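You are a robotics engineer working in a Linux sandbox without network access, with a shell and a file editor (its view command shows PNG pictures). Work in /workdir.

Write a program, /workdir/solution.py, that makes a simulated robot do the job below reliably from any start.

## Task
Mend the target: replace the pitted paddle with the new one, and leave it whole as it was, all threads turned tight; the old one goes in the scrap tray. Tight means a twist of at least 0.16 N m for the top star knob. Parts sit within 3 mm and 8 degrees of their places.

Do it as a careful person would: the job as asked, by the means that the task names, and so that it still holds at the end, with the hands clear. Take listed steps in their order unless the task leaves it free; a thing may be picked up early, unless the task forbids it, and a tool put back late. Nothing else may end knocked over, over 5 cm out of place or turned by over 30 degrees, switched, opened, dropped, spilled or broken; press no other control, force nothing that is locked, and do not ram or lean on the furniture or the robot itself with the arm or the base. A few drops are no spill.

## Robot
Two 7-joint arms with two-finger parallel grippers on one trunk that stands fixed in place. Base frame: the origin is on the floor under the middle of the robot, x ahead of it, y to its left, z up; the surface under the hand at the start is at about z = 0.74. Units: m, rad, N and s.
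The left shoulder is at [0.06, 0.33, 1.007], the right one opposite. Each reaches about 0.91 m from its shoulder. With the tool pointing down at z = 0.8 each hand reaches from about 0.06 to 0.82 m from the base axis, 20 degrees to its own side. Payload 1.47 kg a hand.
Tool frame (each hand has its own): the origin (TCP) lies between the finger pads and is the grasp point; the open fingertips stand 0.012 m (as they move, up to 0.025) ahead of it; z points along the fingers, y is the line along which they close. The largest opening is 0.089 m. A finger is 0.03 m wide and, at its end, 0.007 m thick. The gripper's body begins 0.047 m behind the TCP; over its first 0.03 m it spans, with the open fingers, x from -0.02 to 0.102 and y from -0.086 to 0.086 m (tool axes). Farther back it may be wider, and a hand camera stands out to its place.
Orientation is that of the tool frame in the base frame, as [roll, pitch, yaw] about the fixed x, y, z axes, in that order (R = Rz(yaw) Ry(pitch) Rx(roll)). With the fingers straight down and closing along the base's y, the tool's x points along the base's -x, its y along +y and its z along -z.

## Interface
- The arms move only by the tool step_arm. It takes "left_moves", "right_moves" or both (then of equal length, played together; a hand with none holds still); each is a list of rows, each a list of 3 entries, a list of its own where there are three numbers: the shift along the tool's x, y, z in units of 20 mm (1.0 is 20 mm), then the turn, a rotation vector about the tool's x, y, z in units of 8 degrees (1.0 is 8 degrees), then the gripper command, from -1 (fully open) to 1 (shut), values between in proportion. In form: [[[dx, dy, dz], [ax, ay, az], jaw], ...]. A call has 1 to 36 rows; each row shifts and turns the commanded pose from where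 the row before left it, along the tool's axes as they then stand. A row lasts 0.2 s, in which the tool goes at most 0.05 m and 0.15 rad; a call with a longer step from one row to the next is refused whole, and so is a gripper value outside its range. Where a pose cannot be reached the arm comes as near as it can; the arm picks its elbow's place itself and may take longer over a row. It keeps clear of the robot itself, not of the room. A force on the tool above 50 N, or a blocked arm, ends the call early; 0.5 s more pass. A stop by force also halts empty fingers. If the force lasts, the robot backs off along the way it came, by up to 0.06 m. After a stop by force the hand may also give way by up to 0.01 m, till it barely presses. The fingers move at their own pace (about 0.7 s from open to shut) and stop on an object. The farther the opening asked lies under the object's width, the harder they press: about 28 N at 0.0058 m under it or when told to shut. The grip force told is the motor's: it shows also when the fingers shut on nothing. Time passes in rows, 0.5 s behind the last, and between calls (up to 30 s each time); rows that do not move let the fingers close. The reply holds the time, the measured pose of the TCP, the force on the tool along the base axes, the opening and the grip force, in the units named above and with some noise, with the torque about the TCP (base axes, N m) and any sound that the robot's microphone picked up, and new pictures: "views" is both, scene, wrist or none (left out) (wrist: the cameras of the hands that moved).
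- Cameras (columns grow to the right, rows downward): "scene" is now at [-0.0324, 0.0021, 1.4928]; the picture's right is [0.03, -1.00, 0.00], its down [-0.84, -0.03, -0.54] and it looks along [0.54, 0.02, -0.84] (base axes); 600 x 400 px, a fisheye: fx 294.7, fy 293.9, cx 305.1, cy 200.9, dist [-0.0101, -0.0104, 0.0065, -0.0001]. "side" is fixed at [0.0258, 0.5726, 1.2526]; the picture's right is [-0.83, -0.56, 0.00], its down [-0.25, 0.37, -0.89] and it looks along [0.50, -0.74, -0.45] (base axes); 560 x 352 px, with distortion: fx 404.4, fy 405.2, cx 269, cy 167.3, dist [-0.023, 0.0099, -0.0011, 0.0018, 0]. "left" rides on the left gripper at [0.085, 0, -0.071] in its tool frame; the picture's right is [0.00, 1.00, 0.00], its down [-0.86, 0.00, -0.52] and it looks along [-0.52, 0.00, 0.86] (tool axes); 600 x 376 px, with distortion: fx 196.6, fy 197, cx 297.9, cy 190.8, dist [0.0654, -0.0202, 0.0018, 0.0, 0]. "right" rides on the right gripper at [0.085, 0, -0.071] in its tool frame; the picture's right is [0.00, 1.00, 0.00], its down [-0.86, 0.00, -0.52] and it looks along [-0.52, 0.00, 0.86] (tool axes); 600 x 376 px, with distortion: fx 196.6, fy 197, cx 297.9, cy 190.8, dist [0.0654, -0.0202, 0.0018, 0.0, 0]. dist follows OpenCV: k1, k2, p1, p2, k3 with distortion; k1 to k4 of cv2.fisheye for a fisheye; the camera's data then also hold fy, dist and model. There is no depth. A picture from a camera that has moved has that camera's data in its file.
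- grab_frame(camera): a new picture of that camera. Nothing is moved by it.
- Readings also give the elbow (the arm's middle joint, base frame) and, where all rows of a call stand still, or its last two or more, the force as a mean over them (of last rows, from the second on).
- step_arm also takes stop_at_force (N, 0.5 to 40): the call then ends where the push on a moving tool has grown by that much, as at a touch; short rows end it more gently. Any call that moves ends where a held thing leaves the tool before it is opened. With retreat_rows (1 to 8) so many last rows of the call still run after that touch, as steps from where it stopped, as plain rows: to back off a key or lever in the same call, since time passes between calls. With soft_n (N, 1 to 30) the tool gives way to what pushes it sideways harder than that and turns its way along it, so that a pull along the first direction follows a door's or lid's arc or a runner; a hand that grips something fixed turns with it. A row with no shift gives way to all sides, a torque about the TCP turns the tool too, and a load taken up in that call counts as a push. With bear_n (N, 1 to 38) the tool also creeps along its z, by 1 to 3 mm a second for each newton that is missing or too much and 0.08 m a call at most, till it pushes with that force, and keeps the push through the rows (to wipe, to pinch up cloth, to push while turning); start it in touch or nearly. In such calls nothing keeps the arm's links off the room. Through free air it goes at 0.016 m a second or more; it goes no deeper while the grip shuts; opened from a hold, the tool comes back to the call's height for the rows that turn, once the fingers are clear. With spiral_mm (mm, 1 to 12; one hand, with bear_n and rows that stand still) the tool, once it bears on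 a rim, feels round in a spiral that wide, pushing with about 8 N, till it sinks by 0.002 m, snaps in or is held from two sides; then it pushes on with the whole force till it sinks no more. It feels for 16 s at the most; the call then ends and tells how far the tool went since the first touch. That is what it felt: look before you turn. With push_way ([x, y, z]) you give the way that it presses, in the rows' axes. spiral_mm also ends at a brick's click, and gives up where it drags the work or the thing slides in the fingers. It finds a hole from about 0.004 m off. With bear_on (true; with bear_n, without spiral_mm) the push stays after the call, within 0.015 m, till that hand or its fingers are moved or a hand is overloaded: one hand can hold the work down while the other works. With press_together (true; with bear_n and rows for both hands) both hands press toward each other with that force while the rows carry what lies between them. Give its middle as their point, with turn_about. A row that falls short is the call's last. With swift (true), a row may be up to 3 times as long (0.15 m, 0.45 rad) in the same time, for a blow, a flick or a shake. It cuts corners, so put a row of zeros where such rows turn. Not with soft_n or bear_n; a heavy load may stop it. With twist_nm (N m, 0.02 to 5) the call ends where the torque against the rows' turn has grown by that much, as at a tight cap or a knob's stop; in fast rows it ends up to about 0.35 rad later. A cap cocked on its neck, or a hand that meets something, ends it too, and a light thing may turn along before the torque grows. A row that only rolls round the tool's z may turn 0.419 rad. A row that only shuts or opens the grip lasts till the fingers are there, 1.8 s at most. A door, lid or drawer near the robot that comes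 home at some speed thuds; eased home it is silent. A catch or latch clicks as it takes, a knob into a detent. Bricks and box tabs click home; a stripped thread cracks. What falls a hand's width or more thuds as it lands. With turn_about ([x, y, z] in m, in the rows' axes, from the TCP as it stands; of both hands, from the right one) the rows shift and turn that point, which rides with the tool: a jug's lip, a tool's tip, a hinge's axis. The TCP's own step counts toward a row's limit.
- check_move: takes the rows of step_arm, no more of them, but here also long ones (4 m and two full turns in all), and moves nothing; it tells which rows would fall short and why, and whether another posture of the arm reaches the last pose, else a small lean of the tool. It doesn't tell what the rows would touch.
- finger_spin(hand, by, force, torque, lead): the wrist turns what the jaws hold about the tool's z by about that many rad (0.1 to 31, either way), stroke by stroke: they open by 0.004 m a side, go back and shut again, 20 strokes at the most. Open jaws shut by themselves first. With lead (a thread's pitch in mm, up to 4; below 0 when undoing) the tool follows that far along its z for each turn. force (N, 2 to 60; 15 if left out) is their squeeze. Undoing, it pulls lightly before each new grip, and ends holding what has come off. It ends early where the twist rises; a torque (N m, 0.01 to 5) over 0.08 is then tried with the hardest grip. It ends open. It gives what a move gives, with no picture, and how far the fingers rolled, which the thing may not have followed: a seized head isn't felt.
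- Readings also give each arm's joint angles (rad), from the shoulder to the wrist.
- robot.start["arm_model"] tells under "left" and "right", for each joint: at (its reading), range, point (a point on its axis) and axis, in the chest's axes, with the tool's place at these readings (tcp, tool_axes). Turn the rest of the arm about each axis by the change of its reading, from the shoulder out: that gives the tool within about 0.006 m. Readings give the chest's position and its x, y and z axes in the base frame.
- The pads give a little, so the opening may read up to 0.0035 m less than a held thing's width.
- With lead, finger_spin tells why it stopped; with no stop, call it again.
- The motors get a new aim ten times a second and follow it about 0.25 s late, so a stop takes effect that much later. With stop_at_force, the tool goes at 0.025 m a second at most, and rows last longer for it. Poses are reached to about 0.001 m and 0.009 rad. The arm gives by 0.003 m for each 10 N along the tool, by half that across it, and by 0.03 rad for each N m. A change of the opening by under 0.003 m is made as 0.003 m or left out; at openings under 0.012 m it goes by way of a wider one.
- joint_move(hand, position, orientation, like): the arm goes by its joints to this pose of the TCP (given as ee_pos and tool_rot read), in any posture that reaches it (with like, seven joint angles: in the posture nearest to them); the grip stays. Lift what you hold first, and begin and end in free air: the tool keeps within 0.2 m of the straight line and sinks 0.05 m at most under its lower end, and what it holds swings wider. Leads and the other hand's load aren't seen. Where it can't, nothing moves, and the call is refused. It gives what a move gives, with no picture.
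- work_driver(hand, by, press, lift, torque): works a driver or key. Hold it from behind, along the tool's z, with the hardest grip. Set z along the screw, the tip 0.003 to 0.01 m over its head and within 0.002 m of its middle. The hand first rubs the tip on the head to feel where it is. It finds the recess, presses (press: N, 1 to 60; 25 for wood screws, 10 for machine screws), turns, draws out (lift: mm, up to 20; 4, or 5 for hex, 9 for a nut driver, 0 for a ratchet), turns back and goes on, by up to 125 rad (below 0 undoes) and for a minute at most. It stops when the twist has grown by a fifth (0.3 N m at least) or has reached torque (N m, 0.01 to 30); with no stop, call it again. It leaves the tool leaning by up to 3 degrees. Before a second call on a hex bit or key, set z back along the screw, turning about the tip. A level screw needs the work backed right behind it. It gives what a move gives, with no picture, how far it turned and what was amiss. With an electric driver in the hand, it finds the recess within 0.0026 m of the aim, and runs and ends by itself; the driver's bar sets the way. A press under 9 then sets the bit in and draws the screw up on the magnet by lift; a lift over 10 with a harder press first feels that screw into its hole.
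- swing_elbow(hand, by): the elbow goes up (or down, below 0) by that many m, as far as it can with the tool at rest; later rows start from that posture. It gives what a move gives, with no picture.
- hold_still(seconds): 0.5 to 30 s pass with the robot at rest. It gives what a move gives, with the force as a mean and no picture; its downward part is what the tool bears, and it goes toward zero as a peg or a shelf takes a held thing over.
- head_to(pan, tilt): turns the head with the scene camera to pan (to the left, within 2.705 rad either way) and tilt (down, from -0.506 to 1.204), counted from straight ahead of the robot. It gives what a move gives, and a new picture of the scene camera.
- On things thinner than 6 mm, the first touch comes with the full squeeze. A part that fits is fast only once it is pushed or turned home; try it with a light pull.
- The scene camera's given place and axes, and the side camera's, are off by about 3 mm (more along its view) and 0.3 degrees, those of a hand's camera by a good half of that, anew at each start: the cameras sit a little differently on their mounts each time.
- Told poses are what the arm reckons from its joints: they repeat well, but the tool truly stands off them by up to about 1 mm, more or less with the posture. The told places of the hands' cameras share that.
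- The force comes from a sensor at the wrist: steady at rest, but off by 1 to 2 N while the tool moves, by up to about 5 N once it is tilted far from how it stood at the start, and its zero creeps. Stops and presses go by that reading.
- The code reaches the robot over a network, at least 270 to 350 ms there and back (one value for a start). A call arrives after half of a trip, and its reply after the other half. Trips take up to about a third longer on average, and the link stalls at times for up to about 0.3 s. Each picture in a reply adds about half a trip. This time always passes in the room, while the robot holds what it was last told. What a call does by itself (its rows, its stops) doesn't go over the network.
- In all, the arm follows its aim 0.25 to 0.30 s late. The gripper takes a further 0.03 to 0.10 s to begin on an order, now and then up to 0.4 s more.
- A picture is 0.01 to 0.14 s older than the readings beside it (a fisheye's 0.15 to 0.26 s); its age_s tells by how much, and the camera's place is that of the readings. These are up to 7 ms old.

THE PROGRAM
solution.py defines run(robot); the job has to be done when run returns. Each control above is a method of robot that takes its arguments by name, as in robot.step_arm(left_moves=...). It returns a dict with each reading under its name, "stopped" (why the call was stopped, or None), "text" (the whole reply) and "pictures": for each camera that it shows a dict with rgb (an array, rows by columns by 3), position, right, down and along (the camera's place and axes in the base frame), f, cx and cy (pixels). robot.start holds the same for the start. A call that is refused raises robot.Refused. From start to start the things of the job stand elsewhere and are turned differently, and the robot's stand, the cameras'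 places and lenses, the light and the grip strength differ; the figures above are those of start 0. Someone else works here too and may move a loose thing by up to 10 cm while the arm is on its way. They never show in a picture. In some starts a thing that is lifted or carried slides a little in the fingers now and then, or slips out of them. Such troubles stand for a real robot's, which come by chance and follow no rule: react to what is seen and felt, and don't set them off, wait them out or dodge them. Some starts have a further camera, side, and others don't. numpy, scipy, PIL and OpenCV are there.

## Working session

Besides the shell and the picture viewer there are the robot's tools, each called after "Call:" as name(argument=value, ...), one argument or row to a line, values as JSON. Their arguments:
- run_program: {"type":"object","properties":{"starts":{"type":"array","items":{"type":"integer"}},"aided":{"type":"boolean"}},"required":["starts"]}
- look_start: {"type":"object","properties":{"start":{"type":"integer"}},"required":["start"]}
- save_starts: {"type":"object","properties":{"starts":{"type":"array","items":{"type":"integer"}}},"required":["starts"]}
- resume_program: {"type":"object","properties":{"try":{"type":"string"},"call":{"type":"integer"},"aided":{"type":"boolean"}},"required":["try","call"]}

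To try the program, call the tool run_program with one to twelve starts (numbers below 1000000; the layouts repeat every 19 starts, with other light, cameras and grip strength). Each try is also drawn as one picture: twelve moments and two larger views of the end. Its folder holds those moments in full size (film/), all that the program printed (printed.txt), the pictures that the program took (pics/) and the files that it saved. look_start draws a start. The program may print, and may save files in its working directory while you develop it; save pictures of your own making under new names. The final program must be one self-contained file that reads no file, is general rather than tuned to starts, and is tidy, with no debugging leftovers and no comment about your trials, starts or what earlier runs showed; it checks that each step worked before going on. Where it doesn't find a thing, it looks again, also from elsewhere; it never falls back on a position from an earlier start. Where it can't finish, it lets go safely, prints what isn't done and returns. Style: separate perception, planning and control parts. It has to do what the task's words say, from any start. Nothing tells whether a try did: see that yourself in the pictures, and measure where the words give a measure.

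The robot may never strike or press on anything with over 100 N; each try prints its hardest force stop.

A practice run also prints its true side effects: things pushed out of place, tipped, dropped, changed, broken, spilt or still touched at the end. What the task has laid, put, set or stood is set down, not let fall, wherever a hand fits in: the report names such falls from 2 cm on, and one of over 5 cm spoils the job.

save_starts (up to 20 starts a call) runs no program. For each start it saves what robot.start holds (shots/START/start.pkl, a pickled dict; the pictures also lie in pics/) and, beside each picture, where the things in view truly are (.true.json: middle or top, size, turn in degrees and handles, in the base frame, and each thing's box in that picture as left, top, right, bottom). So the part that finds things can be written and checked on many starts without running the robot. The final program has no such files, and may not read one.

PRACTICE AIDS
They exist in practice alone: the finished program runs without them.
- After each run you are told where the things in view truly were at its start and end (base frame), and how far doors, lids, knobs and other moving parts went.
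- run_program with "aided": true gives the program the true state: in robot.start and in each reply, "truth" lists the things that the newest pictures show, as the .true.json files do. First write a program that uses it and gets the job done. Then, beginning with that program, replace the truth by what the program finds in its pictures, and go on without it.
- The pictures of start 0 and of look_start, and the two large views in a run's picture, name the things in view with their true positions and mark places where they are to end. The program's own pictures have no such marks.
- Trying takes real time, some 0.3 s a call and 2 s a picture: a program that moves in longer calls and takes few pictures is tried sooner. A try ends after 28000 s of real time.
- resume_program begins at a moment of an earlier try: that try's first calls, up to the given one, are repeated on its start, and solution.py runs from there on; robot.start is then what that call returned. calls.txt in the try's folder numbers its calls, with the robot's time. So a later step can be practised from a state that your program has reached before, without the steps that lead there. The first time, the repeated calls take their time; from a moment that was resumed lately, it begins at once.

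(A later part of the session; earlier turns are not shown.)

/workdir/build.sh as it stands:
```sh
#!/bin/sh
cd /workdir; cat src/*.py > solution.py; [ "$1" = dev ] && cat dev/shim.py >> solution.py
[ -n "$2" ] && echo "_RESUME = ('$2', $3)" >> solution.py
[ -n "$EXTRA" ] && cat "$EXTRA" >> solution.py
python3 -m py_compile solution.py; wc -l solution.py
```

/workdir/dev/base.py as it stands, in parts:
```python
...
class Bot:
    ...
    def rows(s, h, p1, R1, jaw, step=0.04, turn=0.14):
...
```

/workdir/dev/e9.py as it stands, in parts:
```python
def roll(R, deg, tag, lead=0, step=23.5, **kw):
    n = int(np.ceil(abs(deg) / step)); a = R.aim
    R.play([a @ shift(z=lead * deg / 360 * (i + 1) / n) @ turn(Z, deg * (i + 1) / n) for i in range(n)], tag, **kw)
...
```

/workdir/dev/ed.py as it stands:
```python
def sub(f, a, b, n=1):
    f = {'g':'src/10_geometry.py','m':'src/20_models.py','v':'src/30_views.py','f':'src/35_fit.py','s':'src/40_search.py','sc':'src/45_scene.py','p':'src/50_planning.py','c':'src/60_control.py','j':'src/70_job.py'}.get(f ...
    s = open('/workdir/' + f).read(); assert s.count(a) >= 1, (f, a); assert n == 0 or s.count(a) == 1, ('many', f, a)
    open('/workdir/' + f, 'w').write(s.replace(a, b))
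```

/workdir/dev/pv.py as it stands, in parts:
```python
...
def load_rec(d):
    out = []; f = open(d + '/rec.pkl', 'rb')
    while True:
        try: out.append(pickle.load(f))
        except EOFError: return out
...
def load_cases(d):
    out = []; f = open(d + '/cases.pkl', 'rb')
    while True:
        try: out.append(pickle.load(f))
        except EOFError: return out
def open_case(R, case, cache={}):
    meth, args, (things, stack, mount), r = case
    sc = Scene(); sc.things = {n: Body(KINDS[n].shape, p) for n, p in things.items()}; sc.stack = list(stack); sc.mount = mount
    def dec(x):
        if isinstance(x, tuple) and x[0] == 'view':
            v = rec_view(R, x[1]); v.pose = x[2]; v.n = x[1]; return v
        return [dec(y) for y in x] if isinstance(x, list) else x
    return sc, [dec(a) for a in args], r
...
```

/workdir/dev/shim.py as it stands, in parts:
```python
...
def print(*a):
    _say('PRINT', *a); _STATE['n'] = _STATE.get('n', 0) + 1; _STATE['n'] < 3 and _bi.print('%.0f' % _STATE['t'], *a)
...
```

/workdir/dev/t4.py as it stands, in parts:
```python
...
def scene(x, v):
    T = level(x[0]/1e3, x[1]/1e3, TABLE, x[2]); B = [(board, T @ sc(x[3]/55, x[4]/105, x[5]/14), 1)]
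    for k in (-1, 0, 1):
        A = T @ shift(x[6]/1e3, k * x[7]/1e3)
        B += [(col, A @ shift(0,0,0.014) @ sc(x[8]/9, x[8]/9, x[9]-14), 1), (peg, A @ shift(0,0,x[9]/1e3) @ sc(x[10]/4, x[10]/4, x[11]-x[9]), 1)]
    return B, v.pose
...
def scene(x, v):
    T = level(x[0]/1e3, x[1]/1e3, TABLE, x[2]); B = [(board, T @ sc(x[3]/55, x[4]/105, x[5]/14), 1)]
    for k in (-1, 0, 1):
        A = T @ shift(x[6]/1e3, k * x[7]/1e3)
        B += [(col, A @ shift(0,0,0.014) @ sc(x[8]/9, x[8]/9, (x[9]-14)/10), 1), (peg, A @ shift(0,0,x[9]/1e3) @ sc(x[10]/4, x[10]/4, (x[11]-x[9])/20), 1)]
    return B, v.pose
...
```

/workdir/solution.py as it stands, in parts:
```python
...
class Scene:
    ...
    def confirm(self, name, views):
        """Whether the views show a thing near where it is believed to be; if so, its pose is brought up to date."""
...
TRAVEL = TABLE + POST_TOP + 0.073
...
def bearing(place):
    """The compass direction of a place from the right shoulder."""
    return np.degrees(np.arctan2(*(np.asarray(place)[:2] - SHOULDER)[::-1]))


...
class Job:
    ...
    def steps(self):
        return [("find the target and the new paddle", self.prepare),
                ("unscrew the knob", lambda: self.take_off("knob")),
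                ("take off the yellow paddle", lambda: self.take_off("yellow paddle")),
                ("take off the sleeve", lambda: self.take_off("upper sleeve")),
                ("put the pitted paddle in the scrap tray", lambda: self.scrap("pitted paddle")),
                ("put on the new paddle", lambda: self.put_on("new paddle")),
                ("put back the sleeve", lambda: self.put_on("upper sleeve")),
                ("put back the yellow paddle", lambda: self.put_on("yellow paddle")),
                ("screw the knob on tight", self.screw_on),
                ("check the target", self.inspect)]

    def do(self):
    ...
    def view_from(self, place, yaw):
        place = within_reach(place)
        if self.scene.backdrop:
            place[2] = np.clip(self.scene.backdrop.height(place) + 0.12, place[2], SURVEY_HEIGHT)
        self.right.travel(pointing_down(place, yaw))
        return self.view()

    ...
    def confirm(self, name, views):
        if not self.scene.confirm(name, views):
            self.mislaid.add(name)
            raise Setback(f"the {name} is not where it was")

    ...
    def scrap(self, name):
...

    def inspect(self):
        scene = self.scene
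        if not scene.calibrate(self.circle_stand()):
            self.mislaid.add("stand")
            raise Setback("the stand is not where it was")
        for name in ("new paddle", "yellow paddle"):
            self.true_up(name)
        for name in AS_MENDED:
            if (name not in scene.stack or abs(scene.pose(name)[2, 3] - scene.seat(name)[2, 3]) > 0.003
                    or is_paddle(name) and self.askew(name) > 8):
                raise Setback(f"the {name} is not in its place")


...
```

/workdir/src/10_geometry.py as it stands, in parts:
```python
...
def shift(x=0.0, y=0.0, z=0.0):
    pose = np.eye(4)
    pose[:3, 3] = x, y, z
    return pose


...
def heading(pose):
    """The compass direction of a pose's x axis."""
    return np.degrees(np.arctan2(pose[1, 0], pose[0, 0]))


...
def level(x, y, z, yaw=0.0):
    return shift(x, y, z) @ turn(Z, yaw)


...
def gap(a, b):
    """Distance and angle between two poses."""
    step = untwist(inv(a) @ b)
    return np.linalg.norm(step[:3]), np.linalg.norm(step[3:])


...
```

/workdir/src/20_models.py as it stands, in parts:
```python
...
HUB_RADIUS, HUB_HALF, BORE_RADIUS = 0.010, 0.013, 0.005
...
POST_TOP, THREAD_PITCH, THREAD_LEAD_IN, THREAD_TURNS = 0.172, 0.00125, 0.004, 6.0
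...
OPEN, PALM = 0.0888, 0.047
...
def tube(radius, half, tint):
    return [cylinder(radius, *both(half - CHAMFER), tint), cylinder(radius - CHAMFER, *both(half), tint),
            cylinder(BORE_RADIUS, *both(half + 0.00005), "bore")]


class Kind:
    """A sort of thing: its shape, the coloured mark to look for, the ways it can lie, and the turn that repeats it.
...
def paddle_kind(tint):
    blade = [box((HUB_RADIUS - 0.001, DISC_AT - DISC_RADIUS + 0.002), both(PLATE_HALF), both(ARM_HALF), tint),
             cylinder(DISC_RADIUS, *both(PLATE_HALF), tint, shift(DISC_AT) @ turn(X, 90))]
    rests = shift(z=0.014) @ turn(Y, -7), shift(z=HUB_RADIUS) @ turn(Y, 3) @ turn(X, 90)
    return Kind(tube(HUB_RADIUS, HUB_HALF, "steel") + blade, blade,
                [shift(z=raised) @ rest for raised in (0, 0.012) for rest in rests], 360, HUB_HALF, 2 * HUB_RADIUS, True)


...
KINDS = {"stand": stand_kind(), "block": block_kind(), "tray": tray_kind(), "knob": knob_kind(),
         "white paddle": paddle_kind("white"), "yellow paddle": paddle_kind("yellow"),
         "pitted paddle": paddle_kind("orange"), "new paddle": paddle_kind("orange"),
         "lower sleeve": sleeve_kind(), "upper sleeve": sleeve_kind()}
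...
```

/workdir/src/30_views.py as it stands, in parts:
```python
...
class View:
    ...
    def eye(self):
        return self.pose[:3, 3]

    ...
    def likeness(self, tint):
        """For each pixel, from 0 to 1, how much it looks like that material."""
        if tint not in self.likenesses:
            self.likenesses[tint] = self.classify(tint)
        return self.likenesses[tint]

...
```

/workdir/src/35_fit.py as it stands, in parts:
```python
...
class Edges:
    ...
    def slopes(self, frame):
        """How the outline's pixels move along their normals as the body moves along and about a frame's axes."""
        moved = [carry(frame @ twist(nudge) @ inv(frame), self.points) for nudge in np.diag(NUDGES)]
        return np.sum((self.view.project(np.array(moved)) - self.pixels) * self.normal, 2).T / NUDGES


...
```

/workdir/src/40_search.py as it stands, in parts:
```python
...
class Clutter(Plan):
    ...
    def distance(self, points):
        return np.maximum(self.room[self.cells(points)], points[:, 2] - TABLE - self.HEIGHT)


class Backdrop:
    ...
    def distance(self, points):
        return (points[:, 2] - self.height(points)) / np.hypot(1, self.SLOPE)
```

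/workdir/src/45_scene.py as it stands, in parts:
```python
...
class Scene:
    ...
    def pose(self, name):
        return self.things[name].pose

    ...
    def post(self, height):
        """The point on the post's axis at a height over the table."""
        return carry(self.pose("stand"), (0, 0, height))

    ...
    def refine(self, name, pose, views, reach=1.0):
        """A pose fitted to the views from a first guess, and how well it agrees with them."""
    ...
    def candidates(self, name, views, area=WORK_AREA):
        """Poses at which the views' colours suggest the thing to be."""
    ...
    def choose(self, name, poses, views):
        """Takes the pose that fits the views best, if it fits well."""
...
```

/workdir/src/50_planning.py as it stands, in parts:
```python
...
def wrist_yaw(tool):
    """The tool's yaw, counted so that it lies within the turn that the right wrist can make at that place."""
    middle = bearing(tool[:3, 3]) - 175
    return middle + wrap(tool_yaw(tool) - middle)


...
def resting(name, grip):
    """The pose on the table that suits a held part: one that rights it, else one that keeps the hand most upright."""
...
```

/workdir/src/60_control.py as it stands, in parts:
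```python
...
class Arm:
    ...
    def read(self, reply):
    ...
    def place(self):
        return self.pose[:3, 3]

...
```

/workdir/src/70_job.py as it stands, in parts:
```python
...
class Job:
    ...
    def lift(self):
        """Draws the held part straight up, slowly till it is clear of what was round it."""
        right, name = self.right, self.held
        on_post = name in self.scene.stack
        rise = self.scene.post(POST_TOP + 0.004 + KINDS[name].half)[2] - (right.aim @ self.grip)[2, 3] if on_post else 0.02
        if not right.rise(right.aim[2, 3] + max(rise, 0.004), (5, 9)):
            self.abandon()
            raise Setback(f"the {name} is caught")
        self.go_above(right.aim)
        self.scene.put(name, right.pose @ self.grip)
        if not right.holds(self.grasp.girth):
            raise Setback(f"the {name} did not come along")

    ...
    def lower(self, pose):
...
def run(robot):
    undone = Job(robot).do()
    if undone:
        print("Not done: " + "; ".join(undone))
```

```bash
cd /workdir; cat > dev/traychk.py <<'EOF'
exec(open('/workdir/dev/pv.py').read())
from multiprocessing import Pool
def one(d):
    R=load_rec(d); C=[c for c in load_cases(d) if c[0]=='refine' and c[1][0]=='tray' and len(c[1][2])==1]
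    if not C: return d
    sc,a,_=open_case(R,C[-1]); v=a[2]
    q,s=sc.refine('pitted paddle',sc.pose('pitted paddle'),v,1.0)
    return '%s %.2f %s z %.3f'%(d[5:],s,np.round(gap(q,sc.pose('pitted paddle')),3),v[0].eye[2])
D=[d for r in sys.argv[1:] for d in sorted(glob.glob('runs/%s_start*'%r)) if os.path.exists(d+'/cases.pkl')]
with Pool(2) as p: print('\n'.join(p.map(one,D)))
EOF
time OMP_NUM_THREADS=1 python3 dev/traychk.py 018 019 024
```

```text
018_start20 0.77 [0.001 0.541] z 1.063
018_start21 0.78 [0.001 1.344] z 1.065
018_start24 0.78 [0.002 0.793] z 1.065
018_start25 0.75 [0.001 1.36 ] z 1.063
018_start26 0.77 [0.001 1.759] z 1.067
018_start28 0.76 [0.002 0.72 ] z 1.064
018_start29 0.77 [0.001 1.101] z 1.066
018_start30 0.77 [0.002 0.832] z 1.065
018_start31 0.71 [0.002 2.273] z 1.062
018_start33 0.76 [0.001 1.865] z 1.067
018_start35 0.77 [0.001 0.342] z 1.068
018_start37 0.77 [0.001 0.462] z 1.064
019_start38 0.90 [0.002 1.797] z 1.069
019_start41 0.97 [0.    2.402] z 1.065
019_start42 0.96 [0.001 1.773] z 1.068
019_start43 0.93 [0.001 1.159] z 1.068
019_start44 0.98 [0.001 2.004] z 1.064
019_start46 0.98 [0.    1.915] z 1.069
019_start48 0.97 [0.    1.482] z 1.070
019_start50 0.99 [0.    1.746] z 1.065
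019_start51 0.98 [0.    2.254] z 1.068
019_start52 0.97 [0.    2.254] z 1.069
019_start53 0.88 [0.001 1.646] z 1.065
019_start55 0.95 [0.001 3.29 ] z 1.068
024_start15 0.97 [0.    0.478] z 1.064
024_start17 0.97 [0.    2.795] z 1.071
024_start2 0.97 [0.001 1.381] z 1.066
024_start22 0.98 [0.001 2.156] z 1.068
024_start23 0.95 [0.001 0.369] z 1.073
024_start27 0.96 [0.    1.009] z 1.065
024_start32 0.95 [0.001 3.252] z 1.067
024_start38 0.89 [0.001 2.187] z 1.065
024_start5 0.96 [0.    0.676] z 1.065
024_start55 0.96 [0.001 2.296] z 1.066
024_start7 0.98 [0.    1.706] z 1.065
024_start8 0.95 [0.001 1.705] z 1.065
real	0m2.599s
user	0m3.904s
sys	0m0.420s
```

```bash
cd /workdir; cat > /tmp/e.py <<'EOF'
exec(open('/workdir/dev/ed.py').read())
sub('j','''                ("check the target", self.inspect)]
''','''                ("check the scrap tray", self.inspect_tray),
                ("check the target", self.inspect_target)]
''')
sub('j','''    def inspect(self):
''','''    def inspect_tray(self):
        if not self.held:
            middle = self.scene.things["tray"].place
            view = self.view_from((*middle[:2], TRAVEL), bearing(middle) - 25)
            self.confirm("tray", [view])
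            self.confirm("pitted paddle", [view])
        self.scrap("pitted paddle")

    def inspect_target(self):
''')
EOF
python3 /tmp/e.py; ./build.sh; awk 'length>120{print FILENAME":"FNR": "length": "$0}' src/*.py
python3 - <<'EOF'
import ast,re,collections
s=open('/workdir/solution.py').read(); t=ast.parse(s)
names=collections.Counter(re.findall(r'[A-Za-z_]\w*',s))
defs=set()
for n in ast.walk(t):
    if isinstance(n,(ast.FunctionDef,ast.ClassDef)): defs.add(n.name)
    if isinstance(n,ast.Name) and isinstance(n.ctx,ast.Store): defs.add(n.id)
    if isinstance(n,ast.Attribute) and isinstance(n.ctx,ast.Store): defs.add(n.attr)
    if isinstance(n,ast.arg): defs.add(n.arg)
print([d for d in defs if names[d]==1])
for f in ast.walk(t):
    if isinstance(f,ast.FunctionDef):
        st={n.id for n in ast.walk(f) if isinstance(n,ast.Name) and isinstance(n.ctx,ast.Store)}|{a.arg for a in f.args.args}
        ld={n.id for n in ast.walk(f) if isinstance(n,ast.Name) and isinstance(n.ctx,ast.Load)}
        u=st-ld-{'_','self'}
        if u: print(f.name,u)
at=collections.Counter(n.attr for n in ast.walk(t) if isinstance(n,ast.Attribute) and isinstance(n.ctx,ast.Load))
print({n.attr for n in ast.walk(t) if isinstance(n,ast.Attribute) and isinstance(n.ctx,ast.Store) and not at[n.attr]})
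EOF
```

```text
1870 solution.py
src/10_geometry.py:104: 121:         self.between = np.c_[np.tile(side, 3), np.r_[np.full(count, count), np.full(count, count + 1), np.roll(side, 1)]]
src/10_geometry.py:114: 121:         rims = [np.vstack([run(a, b) for a, b in zip(ring, np.roll(ring, -1, 0))]) for ring in np.split(self.corners, 2)]
src/20_models.py:45: 121:                 [shift(z=raised) @ rest for raised in (0, 0.012) for rest in rests], 360, HUB_HALF, 2 * HUB_RADIUS, True)
src/35_fit.py:101: 121:                 slopes[:, 6 * index:6 * index + 6] = edges.slopes(shift(*guess.place - guess.frame[:3, 3]) @ guess.frame)
src/45_scene.py:153: 125:         if "block" in self.things and (self.things["block"].distance(place[None])[0] > 0.05 or self.confirm("block", views)):
src/50_planning.py:125: 121:         grasp.cost += abs(wrist_yaw(pose @ grasp.local) - yaw) / 400 + sum(6 * grasp.likeness(other) for other in failed)
src/60_control.py:57: 121:                 rows.append((step / self.UNITS).reshape(2, 3).tolist() + [float(np.clip(1 - 2 * opening / OPEN, -1, 1))])
src/70_job.py:249: 123:         rise = self.scene.post(POST_TOP + 0.004 + KINDS[name].half)[2] - (right.aim @ self.grip)[2, 3] if on_post else 0.02
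src/70_job.py:263: 131:             self.lower(level(*(step @ right.aim @ self.grip)[:2, 3], 0, heading(right.aim @ self.grip)) @ resting(name, self.grip))
[]
set()
```

```bash
cd /workdir; cat > /tmp/e.py <<'EOF'
exec(open('/workdir/dev/ed.py').read())
sub('g','''        self.between = np.c_[np.tile(side, 3), np.r_[np.full(count, count), np.full(count, count + 1), np.roll(side, 1)]]
''','''        self.between = np.c_[np.tile(side, 3), np.r_[np.repeat([count, count + 1], count), np.roll(side, 1)]]
''')
sub('g','''        rims = [np.vstack([run(a, b) for a, b in zip(ring, np.roll(ring, -1, 0))]) for ring in np.split(self.corners, 2)]
''','''        rings = np.split(self.corners, 2)
        rims = [np.vstack([run(a, b) for a, b in zip(ring, np.roll(ring, -1, 0))]) for ring in rings]
''')
sub('m','''    return Kind(tube(HUB_RADIUS, HUB_HALF, "steel") + blade, blade,
                [shift(z=raised) @ rest for raised in (0, 0.012) for rest in rests], 360, HUB_HALF, 2 * HUB_RADIUS, True)
''','''    rests = [shift(z=raised) @ rest for raised in (0, 0.012) for rest in rests]
    return Kind(tube(HUB_RADIUS, HUB_HALF, "steel") + blade, blade, rests, 360, HUB_HALF, 2 * HUB_RADIUS, True)
''')
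sub('f','''                slopes[:, 6 * index:6 * index + 6] = edges.slopes(shift(*guess.place - guess.frame[:3, 3]) @ guess.frame)
''','''                frame = shift(*guess.place - guess.frame[:3, 3]) @ guess.frame
                slopes[:, 6 * index:6 * index + 6] = edges.slopes(frame)
''')
sub('sc','''        if "block" in self.things and (self.things["block"].distance(place[None])[0] > 0.05 or self.confirm("block", views)):
            return
        self.choose("block", self.candidates("block", views), views)
''','''        block = self.things.get("block")
        if block is None or block.distance(place[None])[0] < 0.05 and not self.confirm("block", views):
            self.choose("block", self.candidates("block", views), views)
''')
sub('p','''        grasp.cost += abs(wrist_yaw(pose @ grasp.local) - yaw) / 400 + sum(6 * grasp.likeness(other) for other in failed)
''','''        grasp.cost += abs(wrist_yaw(pose @ grasp.local) - yaw) / 400 + 6 * sum(map(grasp.likeness, failed))
''')
sub('c','''                rows.append((step / self.UNITS).reshape(2, 3).tolist() + [float(np.clip(1 - 2 * opening / OPEN, -1, 1))])
''','''                jaw = float(np.clip(1 - 2 * opening / OPEN, -1, 1))
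                rows.append((step / self.UNITS).reshape(2, 3).tolist() + [jaw])
''')
sub('j','''        on_post = name in self.scene.stack
        rise = self.scene.post(POST_TOP + 0.004 + KINDS[name].half)[2] - (right.aim @ self.grip)[2, 3] if on_post else 0.02
''','''        rise = 0.02
        if name in self.scene.stack:
            rise = self.scene.post(POST_TOP + 0.004 + KINDS[name].half)[2] - (right.aim @ self.grip)[2, 3]
''')
sub('j','''            self.lower(level(*(step @ right.aim @ self.grip)[:2, 3], 0, heading(right.aim @ self.grip)) @ resting(name, self.grip))
''','''            moved = step @ right.aim @ self.grip
            self.lower(level(*moved[:2, 3], 0, heading(moved)) @ resting(name, self.grip))
''')
EOF
python3 /tmp/e.py; ./build.sh dev; awk 'length>120{print FILENAME":"FNR": "length": "$0}' src/*.py
```

```text
1948 solution.py
```

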